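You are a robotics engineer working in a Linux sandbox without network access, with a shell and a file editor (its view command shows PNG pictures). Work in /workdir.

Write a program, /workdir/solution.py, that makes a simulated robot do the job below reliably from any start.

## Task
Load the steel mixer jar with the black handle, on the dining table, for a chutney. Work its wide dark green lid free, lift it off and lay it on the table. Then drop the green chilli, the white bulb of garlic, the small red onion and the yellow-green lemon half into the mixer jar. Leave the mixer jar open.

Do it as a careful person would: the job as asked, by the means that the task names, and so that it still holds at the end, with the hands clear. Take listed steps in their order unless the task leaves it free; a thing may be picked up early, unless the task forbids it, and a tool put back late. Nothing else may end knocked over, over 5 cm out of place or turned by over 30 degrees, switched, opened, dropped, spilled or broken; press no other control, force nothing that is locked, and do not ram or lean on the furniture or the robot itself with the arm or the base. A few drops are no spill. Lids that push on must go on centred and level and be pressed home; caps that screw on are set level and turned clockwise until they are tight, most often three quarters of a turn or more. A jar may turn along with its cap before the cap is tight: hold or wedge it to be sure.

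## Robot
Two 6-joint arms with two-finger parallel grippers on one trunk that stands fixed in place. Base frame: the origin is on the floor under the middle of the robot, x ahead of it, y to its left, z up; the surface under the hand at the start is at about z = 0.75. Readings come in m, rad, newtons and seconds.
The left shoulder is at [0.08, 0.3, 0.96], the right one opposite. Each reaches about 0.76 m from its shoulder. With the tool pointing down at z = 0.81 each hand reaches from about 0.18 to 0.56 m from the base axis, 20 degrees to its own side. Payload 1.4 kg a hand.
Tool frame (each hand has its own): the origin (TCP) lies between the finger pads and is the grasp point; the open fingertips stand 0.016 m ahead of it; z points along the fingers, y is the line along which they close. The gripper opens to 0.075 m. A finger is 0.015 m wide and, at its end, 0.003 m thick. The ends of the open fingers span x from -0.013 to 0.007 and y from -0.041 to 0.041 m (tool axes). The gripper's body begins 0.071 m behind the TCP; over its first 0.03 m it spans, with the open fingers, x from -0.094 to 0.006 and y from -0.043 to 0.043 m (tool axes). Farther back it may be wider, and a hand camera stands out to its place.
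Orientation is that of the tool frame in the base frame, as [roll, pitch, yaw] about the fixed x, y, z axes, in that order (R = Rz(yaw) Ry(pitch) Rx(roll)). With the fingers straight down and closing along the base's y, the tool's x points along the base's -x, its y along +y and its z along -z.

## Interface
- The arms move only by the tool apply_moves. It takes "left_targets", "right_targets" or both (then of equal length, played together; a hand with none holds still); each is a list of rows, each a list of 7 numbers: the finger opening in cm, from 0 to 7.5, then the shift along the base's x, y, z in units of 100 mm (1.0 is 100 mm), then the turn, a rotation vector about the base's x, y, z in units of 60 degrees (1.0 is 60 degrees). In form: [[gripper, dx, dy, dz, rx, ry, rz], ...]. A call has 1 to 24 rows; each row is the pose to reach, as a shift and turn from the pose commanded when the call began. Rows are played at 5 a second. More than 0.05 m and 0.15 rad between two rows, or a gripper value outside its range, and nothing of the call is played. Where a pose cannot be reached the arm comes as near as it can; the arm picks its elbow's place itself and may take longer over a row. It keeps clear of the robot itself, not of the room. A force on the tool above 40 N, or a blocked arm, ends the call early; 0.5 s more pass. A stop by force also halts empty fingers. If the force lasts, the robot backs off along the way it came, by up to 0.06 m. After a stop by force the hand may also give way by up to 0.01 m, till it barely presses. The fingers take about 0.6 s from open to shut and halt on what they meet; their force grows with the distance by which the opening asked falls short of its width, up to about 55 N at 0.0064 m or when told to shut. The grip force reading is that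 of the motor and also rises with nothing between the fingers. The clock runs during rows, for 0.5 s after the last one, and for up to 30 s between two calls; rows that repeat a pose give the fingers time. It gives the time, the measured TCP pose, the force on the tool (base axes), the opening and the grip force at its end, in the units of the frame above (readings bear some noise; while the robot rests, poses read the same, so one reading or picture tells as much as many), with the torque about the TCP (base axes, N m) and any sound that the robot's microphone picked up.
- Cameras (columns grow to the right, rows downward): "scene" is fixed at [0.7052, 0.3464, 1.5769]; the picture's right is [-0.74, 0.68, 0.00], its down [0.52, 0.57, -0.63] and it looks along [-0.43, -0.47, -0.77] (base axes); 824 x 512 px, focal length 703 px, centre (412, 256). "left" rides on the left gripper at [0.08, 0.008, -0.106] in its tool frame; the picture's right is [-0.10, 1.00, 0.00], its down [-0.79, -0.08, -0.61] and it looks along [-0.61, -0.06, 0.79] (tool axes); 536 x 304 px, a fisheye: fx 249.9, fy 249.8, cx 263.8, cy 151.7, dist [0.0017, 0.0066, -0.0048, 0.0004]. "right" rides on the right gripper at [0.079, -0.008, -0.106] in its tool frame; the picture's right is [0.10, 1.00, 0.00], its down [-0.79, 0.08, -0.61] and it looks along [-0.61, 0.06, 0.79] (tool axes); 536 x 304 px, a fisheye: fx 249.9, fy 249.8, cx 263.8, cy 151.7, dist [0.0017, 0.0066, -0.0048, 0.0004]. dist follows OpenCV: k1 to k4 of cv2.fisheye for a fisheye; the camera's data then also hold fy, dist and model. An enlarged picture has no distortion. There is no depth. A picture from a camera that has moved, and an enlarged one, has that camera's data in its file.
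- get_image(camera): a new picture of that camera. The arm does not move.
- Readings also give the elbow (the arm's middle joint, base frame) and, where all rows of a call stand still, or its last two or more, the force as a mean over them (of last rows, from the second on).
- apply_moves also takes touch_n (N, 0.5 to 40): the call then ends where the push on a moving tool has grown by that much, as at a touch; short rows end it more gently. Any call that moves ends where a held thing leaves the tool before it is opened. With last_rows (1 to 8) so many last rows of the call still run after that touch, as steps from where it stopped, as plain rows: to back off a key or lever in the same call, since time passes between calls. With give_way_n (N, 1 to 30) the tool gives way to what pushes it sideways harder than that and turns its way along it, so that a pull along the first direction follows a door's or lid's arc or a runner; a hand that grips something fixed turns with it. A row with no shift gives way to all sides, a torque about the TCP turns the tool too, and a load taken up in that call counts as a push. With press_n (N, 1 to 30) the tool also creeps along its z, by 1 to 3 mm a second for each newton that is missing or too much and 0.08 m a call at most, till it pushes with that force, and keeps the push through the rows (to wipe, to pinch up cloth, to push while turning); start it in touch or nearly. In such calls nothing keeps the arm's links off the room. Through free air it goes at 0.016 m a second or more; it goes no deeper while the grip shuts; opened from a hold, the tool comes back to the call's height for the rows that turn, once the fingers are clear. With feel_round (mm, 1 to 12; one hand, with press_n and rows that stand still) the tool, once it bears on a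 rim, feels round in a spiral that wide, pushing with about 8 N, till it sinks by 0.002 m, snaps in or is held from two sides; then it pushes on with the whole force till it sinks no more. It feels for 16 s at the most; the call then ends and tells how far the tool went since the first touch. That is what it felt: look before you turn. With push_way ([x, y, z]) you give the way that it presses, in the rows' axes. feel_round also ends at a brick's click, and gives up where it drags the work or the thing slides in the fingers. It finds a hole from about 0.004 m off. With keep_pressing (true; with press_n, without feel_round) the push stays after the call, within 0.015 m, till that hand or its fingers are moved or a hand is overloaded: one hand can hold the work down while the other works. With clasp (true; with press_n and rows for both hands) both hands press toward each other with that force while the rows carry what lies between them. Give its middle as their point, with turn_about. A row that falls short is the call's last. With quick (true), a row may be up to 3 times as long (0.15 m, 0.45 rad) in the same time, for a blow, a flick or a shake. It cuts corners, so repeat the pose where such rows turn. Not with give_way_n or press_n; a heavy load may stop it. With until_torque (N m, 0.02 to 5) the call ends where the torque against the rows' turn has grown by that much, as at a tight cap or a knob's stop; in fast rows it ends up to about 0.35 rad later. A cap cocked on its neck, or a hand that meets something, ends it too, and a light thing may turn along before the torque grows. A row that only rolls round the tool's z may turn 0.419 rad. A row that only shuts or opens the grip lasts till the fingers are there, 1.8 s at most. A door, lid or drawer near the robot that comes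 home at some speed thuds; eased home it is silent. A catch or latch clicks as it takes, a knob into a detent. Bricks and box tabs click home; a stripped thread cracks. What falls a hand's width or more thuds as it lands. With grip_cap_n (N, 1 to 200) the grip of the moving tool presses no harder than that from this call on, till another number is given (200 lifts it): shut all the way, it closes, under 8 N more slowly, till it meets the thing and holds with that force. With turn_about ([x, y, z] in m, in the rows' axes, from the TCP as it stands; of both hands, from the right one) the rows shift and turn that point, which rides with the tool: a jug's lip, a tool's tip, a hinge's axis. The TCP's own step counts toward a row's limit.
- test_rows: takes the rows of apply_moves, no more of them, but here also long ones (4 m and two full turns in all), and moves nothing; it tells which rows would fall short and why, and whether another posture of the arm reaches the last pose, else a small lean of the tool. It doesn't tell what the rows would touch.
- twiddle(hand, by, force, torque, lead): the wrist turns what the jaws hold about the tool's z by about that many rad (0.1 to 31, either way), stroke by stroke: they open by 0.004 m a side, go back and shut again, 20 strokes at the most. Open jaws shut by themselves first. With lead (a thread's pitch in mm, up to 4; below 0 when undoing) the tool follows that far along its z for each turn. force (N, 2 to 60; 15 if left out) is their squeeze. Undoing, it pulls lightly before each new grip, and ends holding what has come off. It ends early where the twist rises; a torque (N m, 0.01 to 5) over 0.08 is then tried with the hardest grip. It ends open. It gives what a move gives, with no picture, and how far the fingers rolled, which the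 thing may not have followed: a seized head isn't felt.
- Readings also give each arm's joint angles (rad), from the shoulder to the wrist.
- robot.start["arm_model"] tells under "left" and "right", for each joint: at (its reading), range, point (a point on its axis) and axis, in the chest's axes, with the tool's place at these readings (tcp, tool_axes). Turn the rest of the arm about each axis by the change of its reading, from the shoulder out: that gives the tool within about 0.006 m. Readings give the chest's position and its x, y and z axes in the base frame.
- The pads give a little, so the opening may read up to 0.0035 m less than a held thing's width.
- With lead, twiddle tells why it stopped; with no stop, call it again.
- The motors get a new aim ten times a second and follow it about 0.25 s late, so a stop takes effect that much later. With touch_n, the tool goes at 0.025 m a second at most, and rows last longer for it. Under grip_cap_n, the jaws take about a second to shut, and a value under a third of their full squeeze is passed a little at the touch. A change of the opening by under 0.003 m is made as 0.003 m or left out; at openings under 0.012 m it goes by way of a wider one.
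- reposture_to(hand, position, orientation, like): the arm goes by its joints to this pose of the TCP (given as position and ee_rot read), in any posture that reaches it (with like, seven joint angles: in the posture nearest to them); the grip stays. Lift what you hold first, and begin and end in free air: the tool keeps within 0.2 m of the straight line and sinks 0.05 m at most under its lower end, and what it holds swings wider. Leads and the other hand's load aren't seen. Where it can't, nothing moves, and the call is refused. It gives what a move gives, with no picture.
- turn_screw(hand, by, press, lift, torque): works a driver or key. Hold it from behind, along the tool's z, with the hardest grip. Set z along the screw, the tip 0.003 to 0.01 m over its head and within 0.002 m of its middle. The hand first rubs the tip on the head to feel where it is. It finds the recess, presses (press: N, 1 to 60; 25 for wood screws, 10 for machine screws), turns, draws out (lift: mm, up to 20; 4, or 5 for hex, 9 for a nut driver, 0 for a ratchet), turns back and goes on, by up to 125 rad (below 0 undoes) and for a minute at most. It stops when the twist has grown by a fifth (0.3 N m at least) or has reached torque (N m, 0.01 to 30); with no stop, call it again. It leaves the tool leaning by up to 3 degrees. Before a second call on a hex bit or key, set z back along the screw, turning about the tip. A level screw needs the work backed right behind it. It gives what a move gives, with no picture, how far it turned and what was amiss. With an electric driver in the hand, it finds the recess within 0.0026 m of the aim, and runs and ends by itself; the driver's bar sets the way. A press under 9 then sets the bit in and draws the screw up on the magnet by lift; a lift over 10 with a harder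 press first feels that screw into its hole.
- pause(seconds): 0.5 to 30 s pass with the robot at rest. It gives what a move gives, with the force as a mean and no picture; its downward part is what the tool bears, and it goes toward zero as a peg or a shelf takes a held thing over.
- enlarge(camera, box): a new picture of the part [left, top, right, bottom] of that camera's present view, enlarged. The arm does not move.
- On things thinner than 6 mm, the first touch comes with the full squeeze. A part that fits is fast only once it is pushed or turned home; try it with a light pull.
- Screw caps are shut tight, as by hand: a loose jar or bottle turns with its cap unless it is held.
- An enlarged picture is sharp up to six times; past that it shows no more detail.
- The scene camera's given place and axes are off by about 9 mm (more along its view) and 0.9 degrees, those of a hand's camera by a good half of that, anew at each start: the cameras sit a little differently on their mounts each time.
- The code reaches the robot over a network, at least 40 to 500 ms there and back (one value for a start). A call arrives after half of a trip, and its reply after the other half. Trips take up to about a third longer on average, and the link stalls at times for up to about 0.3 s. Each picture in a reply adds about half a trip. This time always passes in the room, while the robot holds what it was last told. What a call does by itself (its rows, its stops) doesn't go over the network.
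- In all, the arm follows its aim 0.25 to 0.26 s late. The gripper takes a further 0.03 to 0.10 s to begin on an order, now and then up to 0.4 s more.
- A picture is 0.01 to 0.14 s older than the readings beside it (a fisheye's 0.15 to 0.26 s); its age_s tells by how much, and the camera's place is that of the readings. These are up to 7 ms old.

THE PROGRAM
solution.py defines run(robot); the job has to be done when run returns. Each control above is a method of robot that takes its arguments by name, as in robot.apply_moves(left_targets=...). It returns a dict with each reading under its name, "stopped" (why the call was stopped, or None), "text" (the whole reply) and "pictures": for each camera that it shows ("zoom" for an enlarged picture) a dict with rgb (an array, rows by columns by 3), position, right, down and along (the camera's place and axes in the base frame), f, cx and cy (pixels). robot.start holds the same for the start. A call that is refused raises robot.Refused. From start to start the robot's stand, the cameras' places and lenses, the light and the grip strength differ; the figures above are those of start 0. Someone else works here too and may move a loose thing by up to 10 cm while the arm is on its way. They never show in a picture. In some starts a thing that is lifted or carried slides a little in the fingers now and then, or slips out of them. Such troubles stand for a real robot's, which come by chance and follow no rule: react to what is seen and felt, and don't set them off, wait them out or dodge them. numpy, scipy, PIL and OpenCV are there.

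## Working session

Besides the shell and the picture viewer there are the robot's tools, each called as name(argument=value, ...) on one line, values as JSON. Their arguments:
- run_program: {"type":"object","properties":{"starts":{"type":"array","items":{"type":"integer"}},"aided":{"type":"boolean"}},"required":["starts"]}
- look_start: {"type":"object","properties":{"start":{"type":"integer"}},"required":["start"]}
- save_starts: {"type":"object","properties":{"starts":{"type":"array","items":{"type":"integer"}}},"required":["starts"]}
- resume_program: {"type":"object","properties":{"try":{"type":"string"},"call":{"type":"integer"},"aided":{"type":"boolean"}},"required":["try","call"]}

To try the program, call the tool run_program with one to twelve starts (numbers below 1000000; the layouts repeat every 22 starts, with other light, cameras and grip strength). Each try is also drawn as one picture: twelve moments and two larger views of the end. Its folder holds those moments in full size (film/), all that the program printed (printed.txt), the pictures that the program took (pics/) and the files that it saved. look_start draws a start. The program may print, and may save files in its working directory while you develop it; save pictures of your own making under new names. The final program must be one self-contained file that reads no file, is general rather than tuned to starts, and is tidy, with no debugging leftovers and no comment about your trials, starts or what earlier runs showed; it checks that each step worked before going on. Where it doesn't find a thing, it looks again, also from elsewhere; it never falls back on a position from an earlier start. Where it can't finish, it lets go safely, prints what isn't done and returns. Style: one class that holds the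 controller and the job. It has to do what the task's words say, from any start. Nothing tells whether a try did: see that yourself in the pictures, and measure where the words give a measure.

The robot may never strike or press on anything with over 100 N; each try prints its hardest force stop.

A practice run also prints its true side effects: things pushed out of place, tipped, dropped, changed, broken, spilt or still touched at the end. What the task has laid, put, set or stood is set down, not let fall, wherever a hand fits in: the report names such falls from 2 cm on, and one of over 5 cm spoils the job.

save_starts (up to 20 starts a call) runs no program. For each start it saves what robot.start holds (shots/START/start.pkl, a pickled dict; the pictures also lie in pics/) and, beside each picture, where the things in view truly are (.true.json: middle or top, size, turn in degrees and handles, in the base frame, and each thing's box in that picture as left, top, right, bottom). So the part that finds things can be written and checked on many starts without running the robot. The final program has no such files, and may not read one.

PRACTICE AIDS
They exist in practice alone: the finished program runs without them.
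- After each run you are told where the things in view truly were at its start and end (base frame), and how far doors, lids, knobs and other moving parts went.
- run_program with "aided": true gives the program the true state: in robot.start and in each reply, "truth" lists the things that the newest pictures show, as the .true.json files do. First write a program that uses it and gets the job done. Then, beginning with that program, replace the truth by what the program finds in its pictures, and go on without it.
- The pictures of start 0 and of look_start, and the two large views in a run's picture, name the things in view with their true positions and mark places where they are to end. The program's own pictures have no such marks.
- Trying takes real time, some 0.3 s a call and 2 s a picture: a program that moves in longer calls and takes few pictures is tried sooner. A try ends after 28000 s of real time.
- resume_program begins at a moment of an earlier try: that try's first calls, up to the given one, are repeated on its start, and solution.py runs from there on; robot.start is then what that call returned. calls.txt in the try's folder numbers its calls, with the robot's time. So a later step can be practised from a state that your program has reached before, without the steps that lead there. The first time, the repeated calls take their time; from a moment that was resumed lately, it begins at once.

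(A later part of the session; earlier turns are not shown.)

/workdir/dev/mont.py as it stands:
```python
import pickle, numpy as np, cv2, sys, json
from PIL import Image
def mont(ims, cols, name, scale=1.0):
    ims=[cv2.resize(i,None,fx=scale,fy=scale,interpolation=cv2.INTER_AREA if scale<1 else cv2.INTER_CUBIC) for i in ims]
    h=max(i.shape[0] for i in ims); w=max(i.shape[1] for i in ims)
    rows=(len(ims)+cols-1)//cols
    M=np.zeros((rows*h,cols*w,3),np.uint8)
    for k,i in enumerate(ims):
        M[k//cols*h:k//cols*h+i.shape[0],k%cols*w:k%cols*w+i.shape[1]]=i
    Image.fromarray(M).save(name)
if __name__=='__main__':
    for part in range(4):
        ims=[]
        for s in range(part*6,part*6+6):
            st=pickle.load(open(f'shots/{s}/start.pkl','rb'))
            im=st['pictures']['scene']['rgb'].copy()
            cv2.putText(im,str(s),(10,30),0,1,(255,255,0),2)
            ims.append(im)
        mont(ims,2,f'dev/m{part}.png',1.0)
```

View /workdir/dev/m1.png

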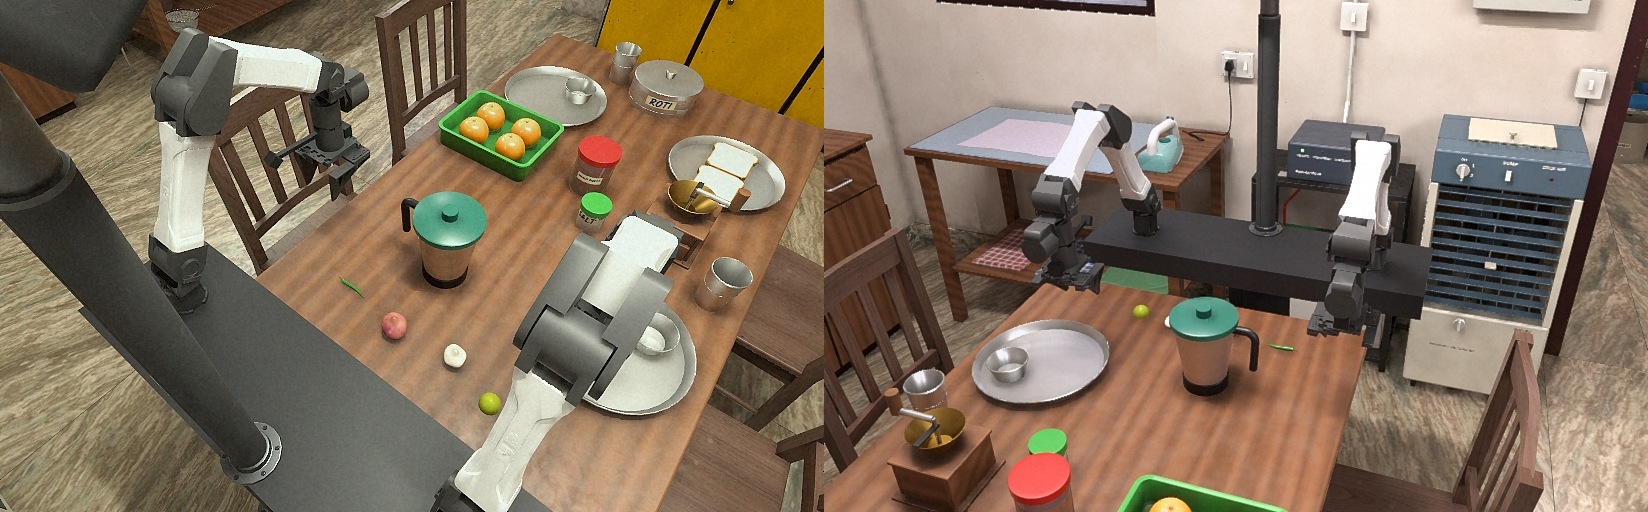

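```bash
cd /workdir; cat > solution.py <<'E'
import numpy as np, pickle, os
from PIL import Image
def run(robot):
    tr={t['name']:t for t in robot.start['truth']} if isinstance(robot.start['truth'],list) else robot.start['truth']
    print(type(robot.start['truth']), str(robot.start['truth'])[:600])
    print(os.getcwd(), [a for a in dir(robot) if not a.startswith('_')])
    p=robot.start['pictures']['scene']
    def proj(X):
        d=np.array(X)-p['position']; return np.array([p['cx']+p['f']*d@p['right']/(d@p['along']),p['cy']+p['f']*d@p['down']/(d@p['along'])])
    c=proj(tr['mixer jar']['centre'])
    r=robot.enlarge(camera='scene',box=[int(c[0]-100),int(c[1]-75),int(c[0]+100),int(c[1]+75)])
    print(r['text']); print({k:(v if k!='rgb' else v.shape) for k,v in r['pictures']['zoom'].items()})
    Image.fromarray(r['pictures']['zoom']['rgb']).save('zoom_a.png')
    r=robot.apply_moves(left_targets=[[7.5,0,0,0.4*(i+1),0,0,0] for i in range(3)])
    print(r['text']); print(list(r.keys()), list(r['pictures'].keys()))
    r=robot.get_image(camera='left')
    print(r['text']); print(list(r.keys()), list(r['pictures'].keys()))
    r=robot.pause(seconds=0.5)
    print(r['text']); print(list(r.keys()), list(r['pictures'].keys()))
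    r=robot.test_rows(left_targets=[[7.5,1,-1,0,0,0,0],[7.5,5,-1,0,0,0,0]])
    print(r['text']); print(list(r.keys()))
    r=robot.enlarge(camera='left',box=[134,76,402,228])
    print({k:(v if k!='rgb' else v.shape) for k,v in r['pictures']['zoom'].items()})
E
```

```text
(no output)
```

run_program(starts=[29], aided=true)

```text
start 29: the program ran to its end; ended at 4 s after 6 calls; force stops 0; side effects: none; picture: runs/003_start29/film.png
truly, at the start (base frame, m): mixer jar middle [0.47, 0.047, 0.834], turned 90.0 degrees; green chilli middle [0.31, 0.141, 0.755], turned -90.0 degrees; garlic middle [0.31, -0.12, 0.769], turned -90.0 degrees; onion middle [0.29, 0.01, 0.773], turned -90.0 degrees; lemon half middle [0.28, -0.22, 0.76], turned -90.0 degrees; steel plate middle [0.53, -0.34, 0.762], turned 102.0 degrees; steel bowl middle [0.58, -0.39, 0.773], turned 157.0 degrees; mixer jar lid middle [0.47, 0.02, 0.93], turned 90.0 degrees; steel tumbler middle [0.75, -0.45, 0.8], turned -90.0 degrees; jar lid middle [0.79, -0.16, 0.811], turned -99.0 degrees; plastic jar middle [0.79, -0.16, 0.783], turned -99.0 degrees
truly, at the end (base frame, m): mixer jar middle [0.47, 0.047, 0.834], turned 90.0 degrees; green chilli middle [0.31, 0.141, 0.755], turned -90.0 degrees; garlic middle [0.31, -0.12, 0.769], turned -90.0 degrees; onion middle [0.29, 0.01, 0.773], turned -90.0 degrees; lemon half middle [0.28, -0.22, 0.76], turned -90.0 degrees; steel plate middle [0.53, -0.34, 0.762], turned 102.0 degrees; steel bowl middle [0.58, -0.39, 0.773], turned 157.0 degrees; mixer jar lid middle [0.47, 0.02, 0.93], turned 90.0 degrees; steel tumbler middle [0.75, -0.45, 0.8], turned -90.0 degrees; jar lid middle [0.79, -0.16, 0.811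], turned -99.0 degrees; plastic jar middle [0.79, -0.16, 0.783], turned -99.0 degrees
dth: 0.0749
right_grip_force: 0.0
right_joint angles: [-0.005, 0.466, 0.0, 1.628, 1.042, 1.566, -0.003]
right_elbow: [0.1991, -0.301, 1.1961]
left joints allow a turn about the tool's z of: [2.094, -2.094]
chest position: [-0.0001, -0.0001, 0.9596]
chest axes: [[1.0, 0.0, 0.0], [0.0, 1.0, 0.0], [0.0, 0.0, 1.0]]
['stopped', 'text', 'clock', 'left_position', 'left_ee_rot', 'left_ft_force', 'left_moment', 'left_gripper_width', 'left_grip_force', 'left_joint angles', 'left_elbow', 'right_position', 'right_ee_rot', 'right_ft_force', 'right_moment', 'right_gripper_width', 'right_grip_force', 'right_joint angles', 'right_elbow', "left joints allow a turn about the tool's z of", 'chest position', 'chest axes', 'truth', 'pictures'] []
taken
['stopped', 'text', 'taken', 'truth', 'pictures'] ['left']
clock: 3.2
left_position: [0.3975, 0.2977, 1.0057]
left_ee_rot: [-3.135, 0.007, 3.131]
left_ft_force: [-0.7, 0.2, -0.9]
left_mean force: [-1.03, -0.28, -1.03]
left_moment: [0.02, -0.04, -0.01]
left_gripper_width: 0.0749
left_grip_force: 0.1
left_joint angles: [0.005, 0.44, 0.0, 1.183, 1.513, 1.564, -0.007]
left_elbow: [0.1918, 0.2989, 1.1991]
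right_position: [0.3982, -0.301, 0.8849]
right_ee_rot: [3.136, 0.005, 3.142]
right_ft_force: [0.4, 0.5, -0.3]
right_mean force: [-0.09, -0.25, -0.32]
right_moment: [0.02, 0.02, 0.0]
right_gripper_width: 0.0749
right_grip_force: 0.0
right_joint angles: [-0.005, 0.466, 0.0, 1.628, 1.042, 1.566, -0.003]
right_elbow: [0.1991, -0.301, 1.1961]
chest position: [-0.0001, -0.0001, 0.9596]
chest axes: [[1.0, 0.0, 0.0], [0.0, 1.0, 0.0], [0.0, 0.0, 1.0]]
['stopped', 'text', 'clock', 'left_position', 'left_ee_rot', 'left_ft_force', 'left_mean force', 'left_moment', 'left_gripper_width', 'left_grip_force', 'left_joint angles', 'left_elbow', 'right_position', 'right_ee_rot', 'right_ft_force', 'right_mean force', 'right_moment', 'right_gripper_width', 'right_grip_force', 'right_joint angles', 'right_elbow', 'chest position', 'chest axes', 'truth', 'pictures'] []
left hand would fall short: row 1, 2 (row 1: joint 4 at its end (1 is at the shoulder); short by 0.127 m and 0.0 rad; no clear posture reaches the last pose from here)
['stopped', 'text', 'left hand would fall short', 'truth', 'pictures']
{'position': array([0.3179, 0.3068, 1.1115]), 'right': array([ 0.1085,  0.9941, -0.007 ]), 'down': array([ 0.7818, -0.081 ,  0.6182]), 'along': array([ 0.6139, -0.0726, -0.786 ]), 'f': 435.4, 'cx': 257.5, 'cy': 267.2, 'age_s': 0.177, 'rgb': (536, 536, 3)}
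```

```bash
cd /workdir; ls -R runs/003_start29 | head -40; cat runs/003_start29/calls.txt; head -c 2500 runs/003_start29/printed.txt
```

```text
runs/003_start29:
calls.txt
film
film.png
pics
printed.txt
solution.py
zoom_a.png

runs/003_start29/film:
00_0s.png
01_0s.png
02_0s.png
03_0s.png
04_0s.png
05_0s.png
06_4s.png
07_4s.png
08_4s.png
09_4s.png
10_4s.png
11_4s.png

runs/003_start29/pics:
000_left.json
000_left.png
000_right.json
000_right.png
000_scene.json
000_scene.png
001_zoom.json
001_zoom.png
003_left.json
003_left.png
006_zoom.json
006_zoom.png
1 0.1 s enlarge
2 1.8 s apply_moves
3 1.9 s get_image
4 3.2 s pause
5 3.4 s test_rows
6 3.6 s enlarge
<class 'list'> [{'name': 'mixer jar', 'centre': [0.47, 0.047, 0.834], 'size': [0.186, 0.126, 0.168], 'yaw': 90.0, 'tilt': 0, 'foot_top_z': [0.75, 0.918]}, {'name': 'green chilli', 'centre': [0.31, 0.141, 0.755], 'size': [0.066, 0.01, 0.01], 'yaw': -90.0, 'tilt': 0, 'foot_top_z': [0.75, 0.76]}, {'name': 'garlic', 'centre': [0.31, -0.12, 0.769], 'size': [0.044, 0.044, 0.039], 'yaw': -90.0, 'tilt': 0, 'foot_top_z': [0.75, 0.789]}, {'name': 'onion', 'centre': [0.29, 0.01, 0.773], 'size': [0.055, 0.053, 0.047], 'yaw': -90.0, 'tilt': 0, 'foot_top_z': [0.75, 0.797]}, {'name': 'lemon half', 'centre': [0.28, -0.22, 0
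/workdir/runs/003_start29 ['Refused', 'start']
3.41 times; it has an f, cx and cy of its own
{'position': array([1.5478, 0.4539, 1.7277]), 'right': array([-0.3182,  0.948 ,  0.    ]), 'down': array([ 0.4608,  0.1547, -0.8739]), 'along': array([-0.8285, -0.2781, -0.486 ]), 'f': 2400.8, 'cx': 483.7, 'cy': -112.6, 'age_s': 0.046, 'rgb': (512, 824, 3)}
clock: 1.8
left_position: [0.3974, 0.2975, 1.0058]
left_ee_rot: [-3.135, 0.007, 3.13]
left_ft_force: [1.6, -0.2, -0.6]
left_moment: [-0.02, -0.07, 0.0]
left_gripper_width: 0.0749
left_grip_force: 0.0
left_joint angles: [0.005, 0.44, 0.0, 1.183, 1.513, 1.564, -0.007]
left_elbow: [0.1918, 0.2989, 1.1991]
right_position: [0.3982, -0.301, 0.8849]
right_ee_rot: [3.136, 0.005, 3.142]
right_ft_force: [-0.3, 0.1, -0.3]
right_moment: [-0.01, 0.0, -0.02]
right_gripper_width: 0.0749
right_grip_force: 0.0
right_joint angles: [-0.005, 0.466, 0.0, 1.628, 1.042, 1.566, -0.003]
right_elbow: [0.1991, -0.301, 1.1961]
left joints allow a turn about the tool's z of: [2.094, -2.094]
chest position: [-0.0001, -0.0001, 0.9596]
chest axes: [[1.0, 0.0, 0.0], [0.0, 1.0, 0.0], [0.0, 0.0, 1.0]]
['stopped', 'text', 'clock', 'left_position', 'left_ee_rot', 'left_ft_force', 'left_moment', 'left_gripper_width', 'left_grip_force', 'left_joint angles', 'left_elbow', 'right_position', 'right_ee_rot', 'right_ft_force', 'right_moment', 'right_gripper_width', 'right_grip_force', 'right_joint angles', 'right_elbow', "left joints allow a turn about the tool's z of", 'chest position', 'chest axes', 'truth', 'pictures'] []
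taken
['stopped', 'text', 'taken', 'truth', 'pictures'] ['left']
clock: 3.2
left_position: [0.3975, 0.2977, 1.0057]
left_ee_rot: [-3.135, 0.007, 3.131]
left_ft_force: [-0.7, 0.2, -0.9]
left_mean force: [-1.03, -0.28, -1.03]
left_moment: [0.02, -0.04, -0.01]
left_gripper_width: 0.0749
left_grip_force: 0.1
left_joint angles: [0.005,
```

View /workdir/runs/003_start29/zoom_a.png

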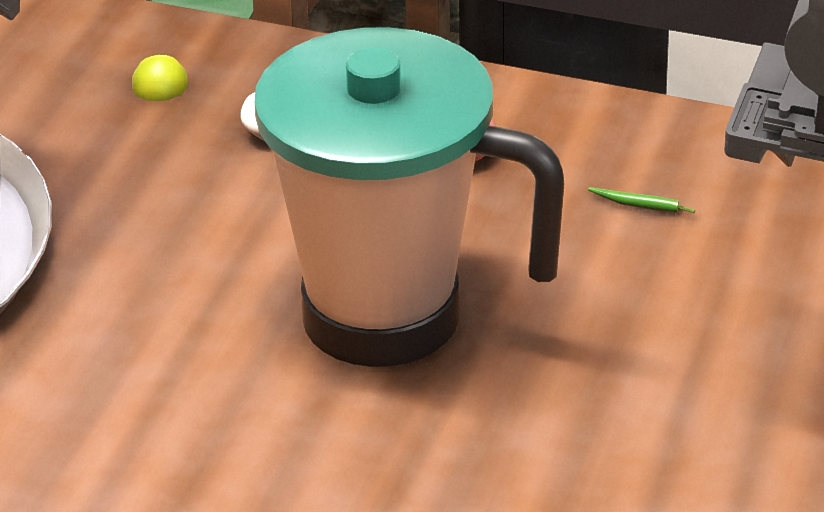

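```bash
cd /workdir; cat > dev/geo.py <<'E'
import numpy as np, pickle, json, cv2
from scipy.spatial.transform import Rotation as Rot
def project(p,X):
    d=np.atleast_2d(X)-np.array(p['position'])
    x,y,z=d@np.array(p['right']),d@np.array(p['down']),d@np.array(p['along'])
    if p.get('model')=='fisheye':
        r=np.hypot(x,y)+1e-12; th=np.arctan2(r,z); k=p['dist']
        td=th*(1+k[0]*th**2+k[1]*th**4+k[2]*th**6+k[3]*th**8)
        return np.c_[p['cx']+p['f']*td*x/r,p['cy']+p['fy']*td*y/r]
    return np.c_[p['cx']+p['f']*x/z,p['cy']+p['f']*y/z]
def rays(p,uv):
    uv=np.atleast_2d(uv).astype(float)
    a=(uv[:,0]-p['cx'])/p['f']; b=(uv[:,1]-p['cy'])/p.get('fy',p['f'])
    if p.get('model')=='fisheye':
        td=np.hypot(a,b)+1e-12; th=td.copy(); k=p['dist']
        for _ in range(8): th=td/(1+k[0]*th**2+k[1]*th**4+k[2]*th**6+k[3]*th**8)
        v=np.c_[np.sin(th)*a/td,np.sin(th)*b/td,np.cos(th)]
    else:
        v=np.c_[a,b,np.ones_like(a)]; v/=np.linalg.norm(v,axis=1)[:,None]
    return v@np.array([p['right'],p['down'],p['along']])
def onplane(p,uv,z):
    r=rays(p,uv); o=np.array(p['position']); return o+r*((z-o[2])/r[:,2])[:,None]
def load(s): return pickle.load(open(f'/workdir/shots/{s}/start.pkl','rb'))
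def truth(s,c): return {t['name']:t for t in json.load(open(f'/workdir/shots/{s}/pics/000_{c}.true.json'))['things']}
E
python3 - <<'E'
import sys; sys.path.insert(0,'/workdir/dev')
from geo import *
np.set_printoptions(precision=1,suppress=True,linewidth=200)
for s in range(0,12):
    st=load(s)
    out=f'{s:2d} '
    for c,names in (('scene',['garlic','lemon half','mixer jar lid']),('left',['onion','green chilli']),('right',['garlic','lemon half'])):
        T=truth(s,c); p=st['pictures'][c]
        for n in names:
            if n in T:
                b=T[n]['box']; uv=[(b[0]+b[2])/2,(b[1]+b[3])/2]
                X=onplane(p,uv,T[n]['centre'][2])[0]
                out+=f' {c[0]}:{n[:3]} {(X-T[n]["centre"])[:2]*1000}'
    print(out)
for s in range(0,8):
    st=load(s)
    for c in('left','right'):
        p=st['pictures'][c]; R=Rot.from_euler('xyz',st[c+'_ee_rot']).as_matrix()
        np.set_printoptions(precision=4)
        print(s,c,R.T@(p['position']-st[c+'_position']),R.T@p['along'],R.T@p['right'],p['f'],p['cx'],p['cy'],p['rgb'].shape)
E
```

```text
 0  s:gar [-7.6 -6.7] s:lem [-6.6 -3.1] s:mix [-0.6  3.5] l:oni [ 8.4 18. ] l:gre [13.3  7.4] r:gar [-14.    6.7] r:lem [-11.6   1.2]
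 1  s:gar [6.  8.8] s:lem [ 9.1 12.3] s:mix [ 9.2 17.3] l:oni [14.6 25.6] l:gre [11.1 12.4] r:gar [ -1.5 -13.5] r:lem [-4.5 -6.2]
 2  s:gar [-24.1   0.1] s:lem [-24.9   2.4] s:mix [-9.   7.6] l:oni [-1.6 25.6] l:gre [ 2.7 11.6] r:gar [ -3.1 -14.4] r:lem [  1.  -12.2]
 3  s:gar [-16.8 -13.2] s:lem [-18.5 -12.4] s:mix [-3.6 -8.8] l:oni [-13.5  24.8] l:gre [ 0.5 13.5] r:gar [11.1  7.2] r:lem [4.3 4.1]
 4  s:gar [-10.1 -10.4] s:lem [ -9.  -11.6] s:mix [-0.7 -4. ] l:oni [-5.6 32.9] l:gre [-1.4 14.1] r:gar [ 1.3 11.2] r:lem [-2.   7.5]
 5  s:gar [11.1 17.4] s:lem [22.4 30.3] s:mix [30.5 32.7] l:oni [8.6 6.4] l:gre [-0.8  4.5] r:gar [-2.8 18.3] r:lem [-6.8 10.6]
 6  s:gar [14.7 17.4] s:lem [17.5 20.1] s:mix [17. 17.] l:oni [ 4.2 -5. ] l:gre [ 2.1 -2.8] r:gar [-15.6 -11.6] r:lem [-9.4 -7.5]
 7  s:gar [ 8.1 12.2] s:lem [11.3 16.7] s:mix [24.1 17.7] l:oni [-2.  22.8] l:gre [0.5 8.3] r:gar [11.7 -5. ] r:lem [9.1 1.4]
 8  s:gar [24.7  7.1] s:lem [26.   8.1] s:mix [33.2 10.5] l:oni [ 0.1 14.6] l:gre [5.5 8. ] r:gar [ 0.1 -5.9] r:lem [ 2.9 -8.6]
 9  s:gar [  2.8 -11.7] s:lem [ 2.9 -7.3] s:mix [20.4 -7.9] l:oni [-6.  17.1] l:gre [-2.3  9. ] r:gar [ -6.9 -14.1] r:lem [ -2.  -13.4]
10  s:gar [-12.6  -2.4] s:lem [-16.2  -2.4] s:mix [-30.7 -13.7] l:oni [ 4.7 27.4] l:gre [ 4.4 11.8] r:gar [-5.3  5.1] r:lem [-3.2  2.7]
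11  s:gar [ 16.4 -12.5] s:lem [36.3  4.8] s:mix [40.7 12.5] l:oni [-8.4 18.8] l:gre [-0.1  9.8] r:gar [  1.8 -19.7] r:lem [  9.8 -13.5]
0 left [ 0.0797  0.0079 -0.1063] [-0.6101 -0.0602  0.7902] [-0.0985  0.9951 -0.0001] 249.9 263.8 151.7 (304, 536, 3)
0 right [ 0.0793 -0.0078 -0.1057] [-0.609   0.0604  0.7909] [ 0.097   0.9953 -0.0013] 249.9 263.8 151.7 (304, 536, 3)
1 left [ 0.0797  0.0082 -0.106 ] [-0.609  -0.0616  0.7907] [-0.0995  0.995   0.001 ] 249.9 263.8 151.7 (304, 536, 3)
1 right [ 0.0799 -0.0078 -0.1053] [-0.6096  0.0579  0.7906] [0.0956 0.9954 0.0009] 249.9 263.8 151.7 (304, 536, 3)
2 left [ 0.0793  0.0074 -0.1061] [-0.6102 -0.0591  0.79  ] [-0.0969  0.9953 -0.0006] 249.9 263.8 151.7 (304, 536, 3)
2 right [ 0.0796 -0.0081 -0.1058] [-0.6101  0.061   0.7899] [ 0.0979  0.9952 -0.0013] 249.9 263.8 151.7 (304, 536, 3)
3 left [ 0.0794  0.0082 -0.1065] [-0.6082 -0.0604  0.7915] [-0.0995  0.995  -0.0006] 249.9 263.8 151.7 (304, 536, 3)
3 right [ 0.0795 -0.0078 -0.1056] [-0.6091  0.0584  0.7909] [ 0.0953  0.9955 -0.0001] 249.9 263.8 151.7 (304, 536, 3)
4 left [ 0.08    0.0077 -0.1063] [-0.607  -0.0611  0.7924] [-0.0988  0.9951  0.0009] 249.9 263.8 151.7 (304, 536, 3)
4 right [ 0.0794 -0.0082 -0.1053] [-0.6078  0.0597  0.7918] [ 0.0967  0.9953 -0.0008] 249.9 263.8 151.7 (304, 536, 3)
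5 left [ 0.08    0.0081 -0.1055] [-0.6092 -0.0594  0.7908] [-0.0952  0.9955  0.0015] 249.9 263.8 151.7 (304, 536, 3)
5 right [ 0.0799 -0.008  -0.1055] [-0.6091  0.0594  0.7908] [0.0995 0.9951 0.0019] 249.9 263.8 151.7 (304, 536, 3)
6 left [ 0.0794  0.0083 -0.1061] [-0.6087 -0.0619  0.791 ] [-0.0998  0.9951  0.0011] 249.9 263.8 151.7 (304, 536, 3)
6 right [ 0.0793 -0.0076 -0.1056] [-0.6086  0.0582  0.7913] [0.0964 0.9953 0.0009] 249.9 263.8 151.7 (304, 536, 3)
7 left [ 0.0793  0.0082 -0.1063] [-0.61   -0.0596  0.7901] [-0.0981  0.9952 -0.0006] 249.9 263.8 151.7 (304, 536, 3)
7 right [ 0.0795 -0.0079 -0.1057] [-0.6108  0.0597  0.7895] [ 0.0967  0.9953 -0.0004] 249.9 263.8 151.7 (304, 536, 3)
```

```bash
cd /workdir; python3 - <<'E'
import sys; sys.path.insert(0,'dev')
from mont import *
from geo import *
ims=[]
for s in (1,2,5,10,15,16):
    st=load(s)
    for c in ('left','right'):
        p=st['pictures'][c]; im=p['rgb'].copy()
        R=Rot.from_euler('xyz',st[c+'_ee_rot']).as_matrix()
        for X in ([0,0,0],[0.007,0.0375,0.016],[0.007,-0.0375,0.016],[-0.013,0.0375,0.016],[-0.013,-0.0375,0.016]):
            u=project(p,st[c+'_position']+R@X)[0]
            cv2.circle(im,(int(round(u[0])),int(round(u[1]))),2,(0,255,255),-1)
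        ims.append(im)
mont(ims,3,'dev/m1.png',1.0)
E
```

```text
(no output)
```

View /workdir/dev/m1.png

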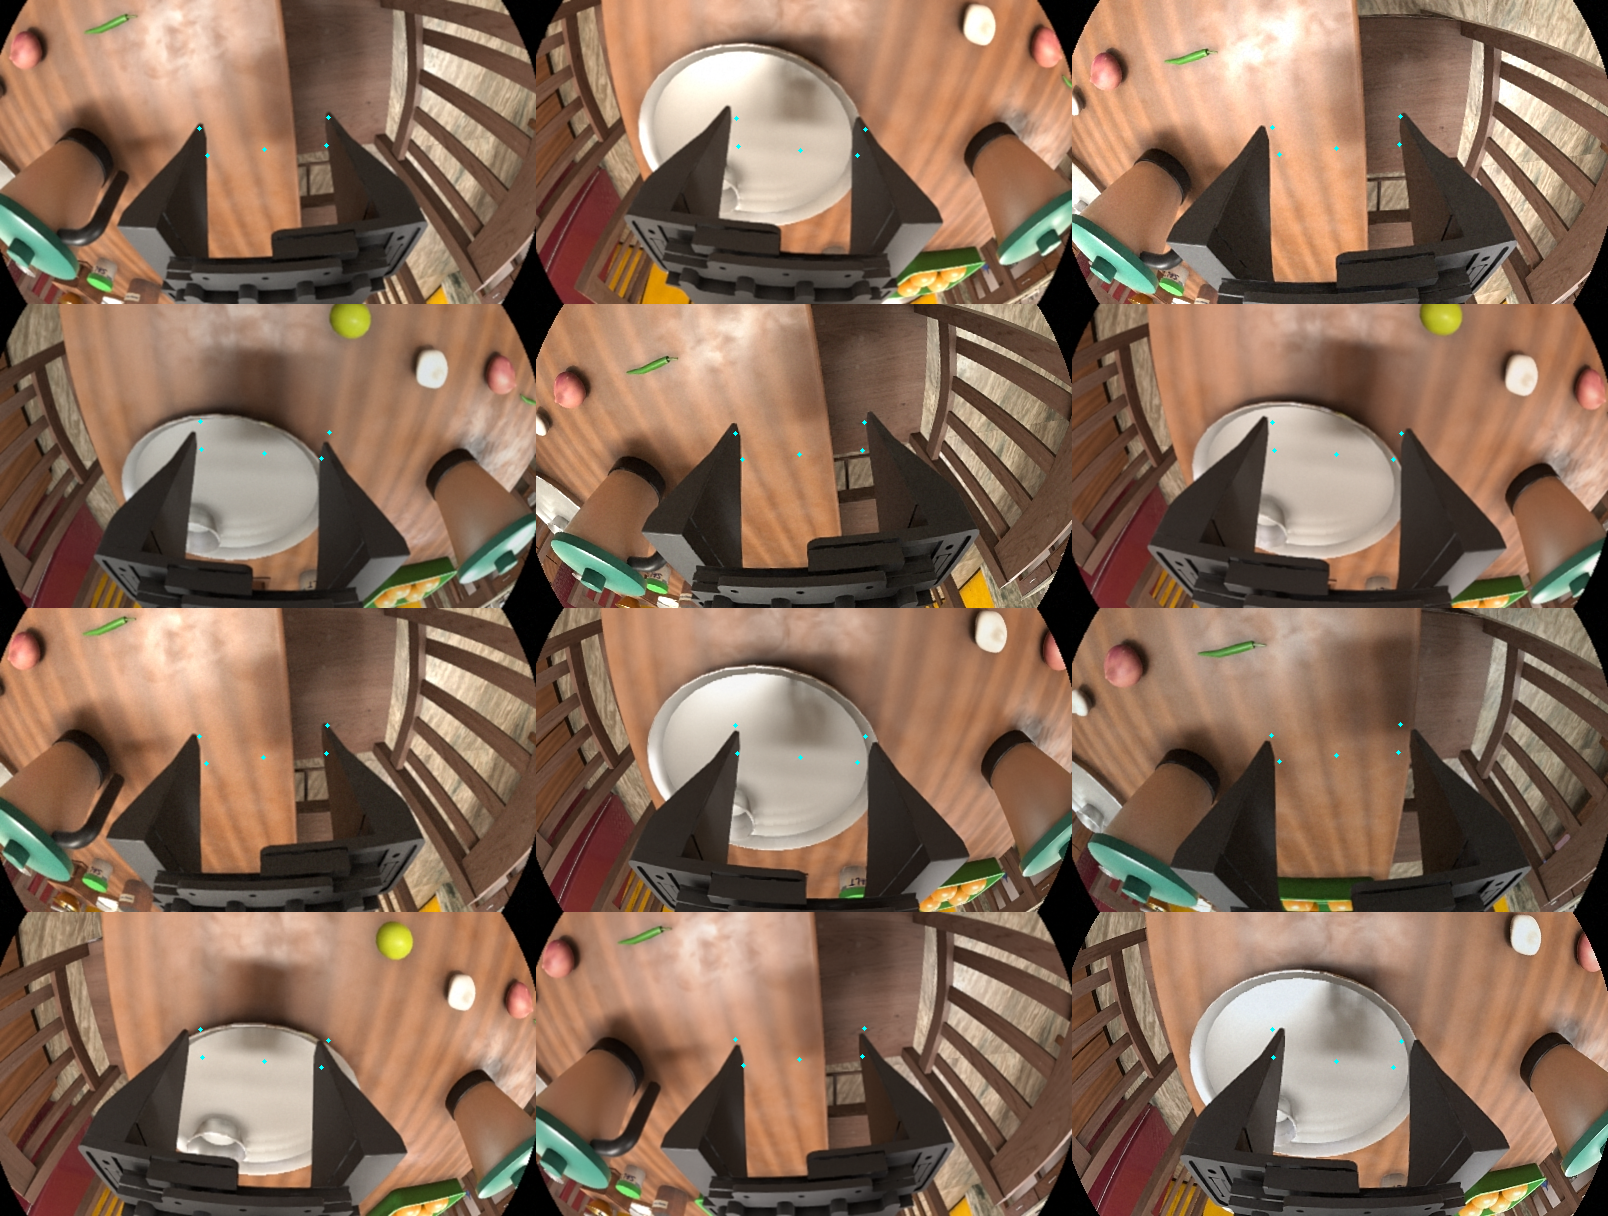

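```bash
cd /workdir; cat > dev/kin.py <<'E'
import numpy as np
from scipy.spatial.transform import Rotation as Rot
from scipy.optimize import least_squares
CH=np.array([0,0,0.96])
def fk(m,q,full=False):
    R=np.eye(3); t=np.zeros(3); pts=[];axs=[]
    for i in range(7):
        a=np.array(m['axis'][i]); p=np.array(m['point'][i])
        pts.append(R@p+t+CH); axs.append(R@a)
        if not a.any(): continue
        Ri=Rot.from_rotvec(a/np.linalg.norm(a)*(q[i]-m['at'][i])).as_matrix()
        t=t+R@(p-Ri@p); R=R@Ri
    P=R@np.array(m['tcp'])+t+CH; Rt=R@np.array(m['tool_axes']).T
    return (P,Rt,np.array(pts),np.array(axs)) if full else (P,Rt)
def ik(m,P,R,q0=None):
    idx=[0,1,3,4,5,6]; rg=np.array(m['range'])[idx]
    q0=np.array(m['at'] if q0 is None else q0)
    def f(x):
        q=np.zeros(7); q[idx]=x; p,r=fk(m,q)
        return np.r_[p-P,0.2*Rot.from_matrix(r@R.T).as_rotvec()]
    s=least_squares(f,np.clip(q0[idx],rg[:,0]+1e-3,rg[:,1]-1e-3),bounds=(rg[:,0],rg[:,1]))
    q=np.zeros(7); q[idx]=s.x
    return q,np.linalg.norm(s.fun)
def ori(az,tilt,roll=0):
    D=np.diag([-1.,1,-1])
    return Rot.from_euler('z',az).as_matrix()@Rot.from_euler('y',-tilt).as_matrix()@D@Rot.from_euler('z',roll).as_matrix()
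E
python3 - <<'E'
import sys; sys.path.insert(0,'dev')
from geo import *; from kin import *
np.set_printoptions(precision=3,suppress=True,linewidth=200)
p=json.load(open('runs/003_start29/pics/001_zoom.json'))
o=np.array(p['position'])
# shift so that the foot's centre is right; measure on the plane x = jar x
def onx(uv,x=0.47):
    r=rays(p,uv)[0]; return o+r*(x-o[0])/r[0]
for n,uv in dict(knobtop=(373,62),knobL=(346,62),knobR=(400,62),knobbase=(373,88),lidL=(255,95),lidR=(493,100),lidRlow=(491,118),footL=(302,318),footR=(459,318),footTopL=(301,288),footTopR=(459,288),hand_h=(495,142),hand_top=(495,127),hand_bot=(495,157),hand_v=(548,200),hvL=(533,200),hvR=(563,200),hand_end=(543,275)).items():
    print(n,onx(uv))
st=load(0); am=st['arm_model']
for h,P in (('right',[0.52,0.07,0.935]),('right',[0.52,0.07,0.99]),('right',[0.47,0.02,0.99]),('left',[0.52,0.07,0.935]),('left',[0.52,0.07,0.99]),('right',[0.66,-0.05,0.775]),('right',[0.33,-0.32,0.775]),('left',[0.52,0.185,0.84])):
    y0=0.3 if h=='left' else -0.3
    az=np.arctan2(P[1]-y0,P[0]-0.06)
    print(h,P,[t for t in range(0,95,5) if ik(am[h],np.array(P),ori(az,np.radians(t)))[1]<1e-4])
E
```

```text
knobtop [0.47  0.025 0.969]
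knobL [0.47  0.008 0.965]
knobR [0.47  0.042 0.972]
knobbase [0.47  0.025 0.951]
lidL [ 0.47  -0.051  0.93 ]
lidR [0.47  0.098 0.958]
lidRlow [0.47  0.097 0.945]
footL [ 0.47  -0.027  0.768]
footR [0.47  0.076 0.795]
footTopL [ 0.47  -0.027  0.792]
footTopR [0.47  0.076 0.818]
hand_h [0.47  0.099 0.929]
hand_top [0.47  0.099 0.94 ]
hand_bot [0.47  0.099 0.919]
hand_v [0.47  0.131 0.896]
hvL [0.47  0.122 0.894]
hvR [0.47  0.14  0.898]
hand_end [0.47  0.129 0.841]
right [0.52, 0.07, 0.935] [35, 40, 45, 50, 55, 60, 65, 70, 75, 80, 85, 90]
right [0.52, 0.07, 0.99] [40, 45, 50, 55, 60, 65, 70, 75, 80, 85, 90]
right [0.47, 0.02, 0.99] [25, 30, 35, 40, 45, 50, 55, 60, 65, 70, 75, 80, 85, 90]
left [0.52, 0.07, 0.935] [20, 25, 30, 35, 40, 45, 50, 55, 60, 65, 70, 75, 80, 85, 90]
left [0.52, 0.07, 0.99] [25, 30, 35, 40, 45, 50, 55, 60, 65, 70, 75, 80, 85, 90]
right [0.66, -0.05, 0.775] [40, 45, 50, 55, 60, 65, 70, 75, 80, 85, 90]
right [0.33, -0.32, 0.775] [0, 5, 10, 15, 20, 25, 30, 35, 40, 45, 50]
left [0.52, 0.185, 0.84] [0, 5, 10, 15, 20, 25, 30, 35, 40, 45, 50, 55, 60, 65, 70, 75, 80]
```

```bash
cd /workdir; cat > dev/base.py <<'E'
import numpy as np, pickle, sys
from scipy.spatial.transform import Rotation as Rot
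from PIL import Image
from geo import *
from kin import *
np.set_printoptions(precision=4,suppress=True,linewidth=200)
J1={'left':np.array([0.06,0.3]),'right':np.array([0.06,-0.3])}
class Ctl:
    def __init__(s,robot):
        s.r=robot; s.st=dict(robot.start); s.grip={h:s.st[h+'_gripper_width']*100 if s.st[h+'_grip_force']<3 else 0 for h in J1}
        s.grip={h:min(7.5,g) for h,g in s.grip.items()}
        s.log=[]; s.tr={}
        s.upd(robot.start)
    def upd(s,r):
        s.st.update(r)
        for t in r.get('truth',[]) or []: s.tr[t['name']]=t
        return r
    def pose(s,h): return np.array(s.st[h+'_position']),Rot.from_euler('xyz',s.st[h+'_ee_rot']).as_matrix()
    def az(s,h,P): d=np.array(P[:2])-J1[h]; return np.arctan2(d[1],d[0])
    def show(s,h,tag=''):
        t=s.st
        print(tag,h,'t',t['clock'],'p',t[h+'_position'],'F',t[h+'_ft_force'],'M',t[h+'_moment'],'w',t[h+'_gripper_width'],'g',t[h+'_grip_force'],'stop',t['stopped'],t.get('sound',''),t.get('heard',''))
    def rows(s,h,d,rv,step=0.03,ang=0.12,hold=0):
        n=max(1,int(np.ceil(max(np.linalg.norm(d)/step,np.linalg.norm(rv)/ang))))
        return [[s.grip[h],*(np.array(d)*k/n*10),*(np.array(rv)*k/n/np.radians(60))] for k in list(range(1,n+1))+[n]*hold]
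    def shift(s,h,d,rv=(0,0,0),step=0.03,ang=0.12,hold=0,**kw):
        d=np.array(d,float); rv=np.array(rv,float)
        n=max(1,int(np.ceil(max(np.linalg.norm(d)/step,np.linalg.norm(rv)/ang))))
        parts=int(np.ceil(n/(23-hold)))
        for k in range(parts):
            r=s.upd(s.r.apply_moves(**{h+'_targets':[[float(x) for x in row] for row in s.rows(h,d/parts,rv/parts,step,ang,hold)]},**kw))
            if r['stopped']: print('  stopped:',r['stopped']); break
        return r
    def go(s,h,P,R=None,fix=0,**kw):
        for k in range(fix+1):
            p,r=s.pose(h)
            rv=np.zeros(3) if R is None else Rot.from_matrix(R@r.T).as_rotvec()
            if k and np.linalg.norm(P-p)<0.0012: break
            res=s.shift(h,np.array(P)-p,rv,**kw)
        return res
    def setgrip(s,h,w,n=2,**kw):
        s.grip[h]=w
        return s.upd(s.r.apply_moves(**{h+'_targets':[[w,0,0,0,0,0,0]]*n},**kw))
    def pic(s,c,tag='',box=None):
        r=s.r.get_image(camera=c) if box is None else s.r.enlarge(camera=c,box=[int(b) for b in box])
        s.upd({'truth':r.get('truth')})
        p=list(r['pictures'].values())[0]
        s.log.append(dict(tag=tag,cam=c,pic=p,st={k:v for k,v in s.st.items() if k not in('pictures','text')},truth=r.get('truth')))
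        pickle.dump(s.log,open('log.pkl','wb'))
        return p
    def zoom(s,X,tag='',half=0.16):
        p=s.r.start['pictures'].get('scene') or s.scene
        u=project(p,X)[0]; w=p['f']*half/np.linalg.norm(X-p['position'])
        b=[max(0,u[0]-w*1.3),max(0,u[1]-w*0.85),min(824,u[0]+w*1.3),min(512,u[1]+w*0.85)]
        return s.pic('scene',tag,b)
E
cat > dev/showlog.py <<'E'
import sys,pickle; sys.path.insert(0,'/workdir/dev')
from mont import *
import glob
d=sorted(glob.glob('/workdir/runs/*'))[-1] if sys.argv[1]=='last' else glob.glob('/workdir/runs/'+sys.argv[1]+'*')[0]
L=pickle.load(open(d+'/log.pkl','rb'))
sel=sys.argv[2] if len(sys.argv)>2 else ''
ims=[]
for k,e in enumerate(L):
    if sel and not any(x in e['cam']+':'+e['tag'] for x in sel.split(',')): continue
    im=e['pic']['rgb']; sc=min(536/im.shape[1],333/im.shape[0]); im=cv2.resize(im,None,fx=sc,fy=sc,interpolation=cv2.INTER_AREA)
    cv2.putText(im,f"{k} {e['tag']}",(5,18),0,0.6,(0,255,255),2); ims.append(im)
mont(ims,3,'/workdir/dev/m1.png'); print(d,len(ims))
E
cat > solution.py <<'E'
import sys; sys.path.insert(0,'/workdir/dev')
from base import *
def run(robot):
    c=Ctl(robot); h='right'
    K=np.array(c.tr['mixer jar lid']['centre']); K[2]=0.94
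    az=c.az(h,K); R=ori(az,np.radians(45))
    p,_=c.pose(h)
    c.go(h,p+[0,0,0.11])
    u=np.array([np.cos(az),np.sin(az),0])
    c.go(h,K-0.14*u+[0,0,0.06],R,fix=1); c.show(h); c.pic(h,'far')
    c.go(h,K-0.07*u+[0,0,0.06],R,fix=1); c.show(h); c.pic(h,'mid')
    c.go(h,K+[0,0,0.06],R,fix=1); c.show(h); c.pic(h,'above'); c.zoom(K,'above')
    c.go(h,K+[0,0,0.03],R,fix=1); c.show(h); c.pic(h,'above2'); c.zoom(K,'above2')
    r=c.shift(h,[0,0,-0.04],step=0.004,touch_n=4); c.show(h,'touch'); print(r['text'][:300]); c.pic(h,'touch'); c.zoom(K,'touch')
    c.shift(h,[0,0,0.002]); c.show(h)
    c.setgrip(h,0); c.show(h,'shut'); c.pic(h,'shut'); c.zoom(K,'shut')
    for i in range(8):
        r=c.shift(h,[0,0,0.004],hold=2); c.show(h,f'pull{i}')
        c.zoom(K,f'pull{i}') if i%3==1 else None
    print(r['text'][:300])
    c.pic(h,'end')
E
```

```text
(no output)
```

run_program(starts=[29], aided=true)

```text
start 29: the program ran to its end; ended at 30 s after 34 calls; force stops 0; side effects: mixer jar/cap is still touched; picture: runs/004_start29/film.png
truly, at the start (base frame, m): mixer jar middle [0.47, 0.047, 0.834], turned 90.0 degrees; green chilli middle [0.31, 0.141, 0.755], turned -90.0 degrees; garlic middle [0.31, -0.12, 0.769], turned -90.0 degrees; onion middle [0.29, 0.01, 0.773], turned -90.0 degrees; lemon half middle [0.28, -0.22, 0.76], turned -90.0 degrees; steel plate middle [0.53, -0.34, 0.762], turned 102.0 degrees; steel bowl middle [0.58, -0.39, 0.773], turned 157.0 degrees; mixer jar lid middle [0.47, 0.02, 0.93], turned 90.0 degrees; steel tumbler middle [0.75, -0.45, 0.8], turned -90.0 degrees; jar lid middle [0.79, -0.16, 0.811], turned -99.0 degrees; plastic jar middle [0.79, -0.16, 0.783], turned -99.0 degrees
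truly, at the end (base frame, m): mixer jar middle [0.45, 0.029, 0.838], turned 91.0 degrees; green chilli middle [0.31, 0.141, 0.755], turned -90.0 degrees; garlic middle [0.31, -0.12, 0.769], turned -90.0 degrees; onion middle [0.29, 0.01, 0.773], turned -90.0 degrees; lemon half middle [0.28, -0.22, 0.76], turned -90.0 degrees; mixer jar lid middle [0.458, 0.006, 0.935], turned 91.0 degrees; jar lid middle [0.79, -0.16, 0.811], turned -99.0 degrees; steel plate middle [0.53, -0.34, 0.762], turned 102.0 degrees; plastic jar middle [0.79, -0.16, 0.783], turned -99.0 degrees; orange middle [0.86, 0.105, 0.789], turned 180.0 degrees
0.9997] F [-2.9, -2.3, -0.2] M [0.01, 0.03, 0.01] w 0.0749 g 0.0 stop None  
 right t 9.8 p [0.4705, 0.02, 1.0003] F [-4.0, -3.2, -2.1] M [0.05, -0.06, 0.03] w 0.0749 g 0.0 stop None  
 right t 12.3 p [0.4694, 0.0202, 0.9689] F [0.4, -0.3, 1.3] M [0.0, 0.1, 0.04] w 0.0749 g 0.0 stop None  
  stopped: stopped in row 6 (right hand): the force on the tool changed by as much as was asked; the commanded pose now lies on the row's line, as far along as the tool got
touch right t 14.8 p [0.469, 0.0195, 0.9491] F [-1.3, -0.1, -1.9] M [0.0, -0.02, 0.05] w 0.0749 g 0.1 stop stopped in row 6 (right hand): the force on the tool changed by as much as was asked; the commanded pose now lies on the row's line, as far along as the tool got  
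clock: 14.8
left_position: [0.3988, 0.2971, 0.8863]
left_ee_rot: [-3.135, 0.009, 3.131]
left_ft_force: [0.4, 0.3, -0.6]
left_moment: [-0.04, -0.02, 0.0]
left_gripper_width: 0.0749
left_grip_force: 0.0
left_joint angles: [0.005, 0.464, 0.0, 1.625, 1.045, 1.564, -0.005]
left_elbow: [0.1982, 0.2991, 1.
 right t 16.2 p [0.4689, 0.0204, 0.9517] F [-2.1, -2.0, -1.1] M [0.08, -0.06, 0.01] w 0.0749 g 0.0 stop None  
shut right t 18.3 p [0.4675, 0.0217, 0.9533] F [-4.3, -2.3, -0.5] M [0.04, -0.16, -0.06] w 0.0308 g 58.8 stop None  
pull0 right t 20.1 p [0.4668, 0.0215, 0.9535] F [-4.6, -4.0, -1.0] M [0.12, -0.19, 0.01] w 0.0308 g 57.3 stop None  
pull1 right t 21.4 p [0.4657, 0.0202, 0.9538] F [-4.7, -3.9, -1.5] M [0.15, -0.18, 0.01] w 0.0308 g 57.7 stop None  
pull2 right t 23.0 p [0.4646, 0.019, 0.9543] F [-4.0, -2.0, -2.0] M [0.11, -0.19, 0.0] w 0.0308 g 57.6 stop None  
pull3 right t 24.4 p [0.4634, 0.0178, 0.9547] F [-5.4, -2.2, -2.3] M [0.13, -0.16, 0.01] w 0.0308 g 57.1 stop None  
pull4 right t 25.6 p [0.4613, 0.0161, 0.9554] F [-4.5, -4.1, -3.0] M [0.13, -0.15, 0.03] w 0.0308 g 57.7 stop None  
pull5 right t 27.2 p [0.4588, 0.0137, 0.9563] F [-4.3, -3.0, -6.1] M [0.11, -0.16, -0.02] w 0.0308 g 57.3 stop None  
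pull6 right t 28.5 p [0.4572, 0.0122, 0.9567] F [-3.9, -3.7, -6.1] M [0.09, -0.12, 0.02] w 0.0308 g 57.7 stop None  
pull7 right t 29.8 p [0.4556, 0.0112, 0.9583] F [-4.5, -4.1, -6.6] M [0.07, -0.09, 0.01] w 0.0308 g 57.9 stop None  
clock: 29.8
left_position: [0.3988, 0.2971, 0.8863]
left_ee_rot: [-3.135, 0.009, 3.131]
left_ft_force: [0.4, 0.7, -0.2]
left_mean force: [0.01, 0.17, 0.0]
left_moment: [-0.01, 0.03, -0.01]
left_gripper_width: 0.0749
left_grip_force: 0.1
left_joint angles: [0.005, 0.464, 0.0, 1.623, 1.045, 1.564, -0.
```

```bash
cd /workdir; python3 dev/showlog.py last
```

```text
/workdir/runs/004_start29 14
```

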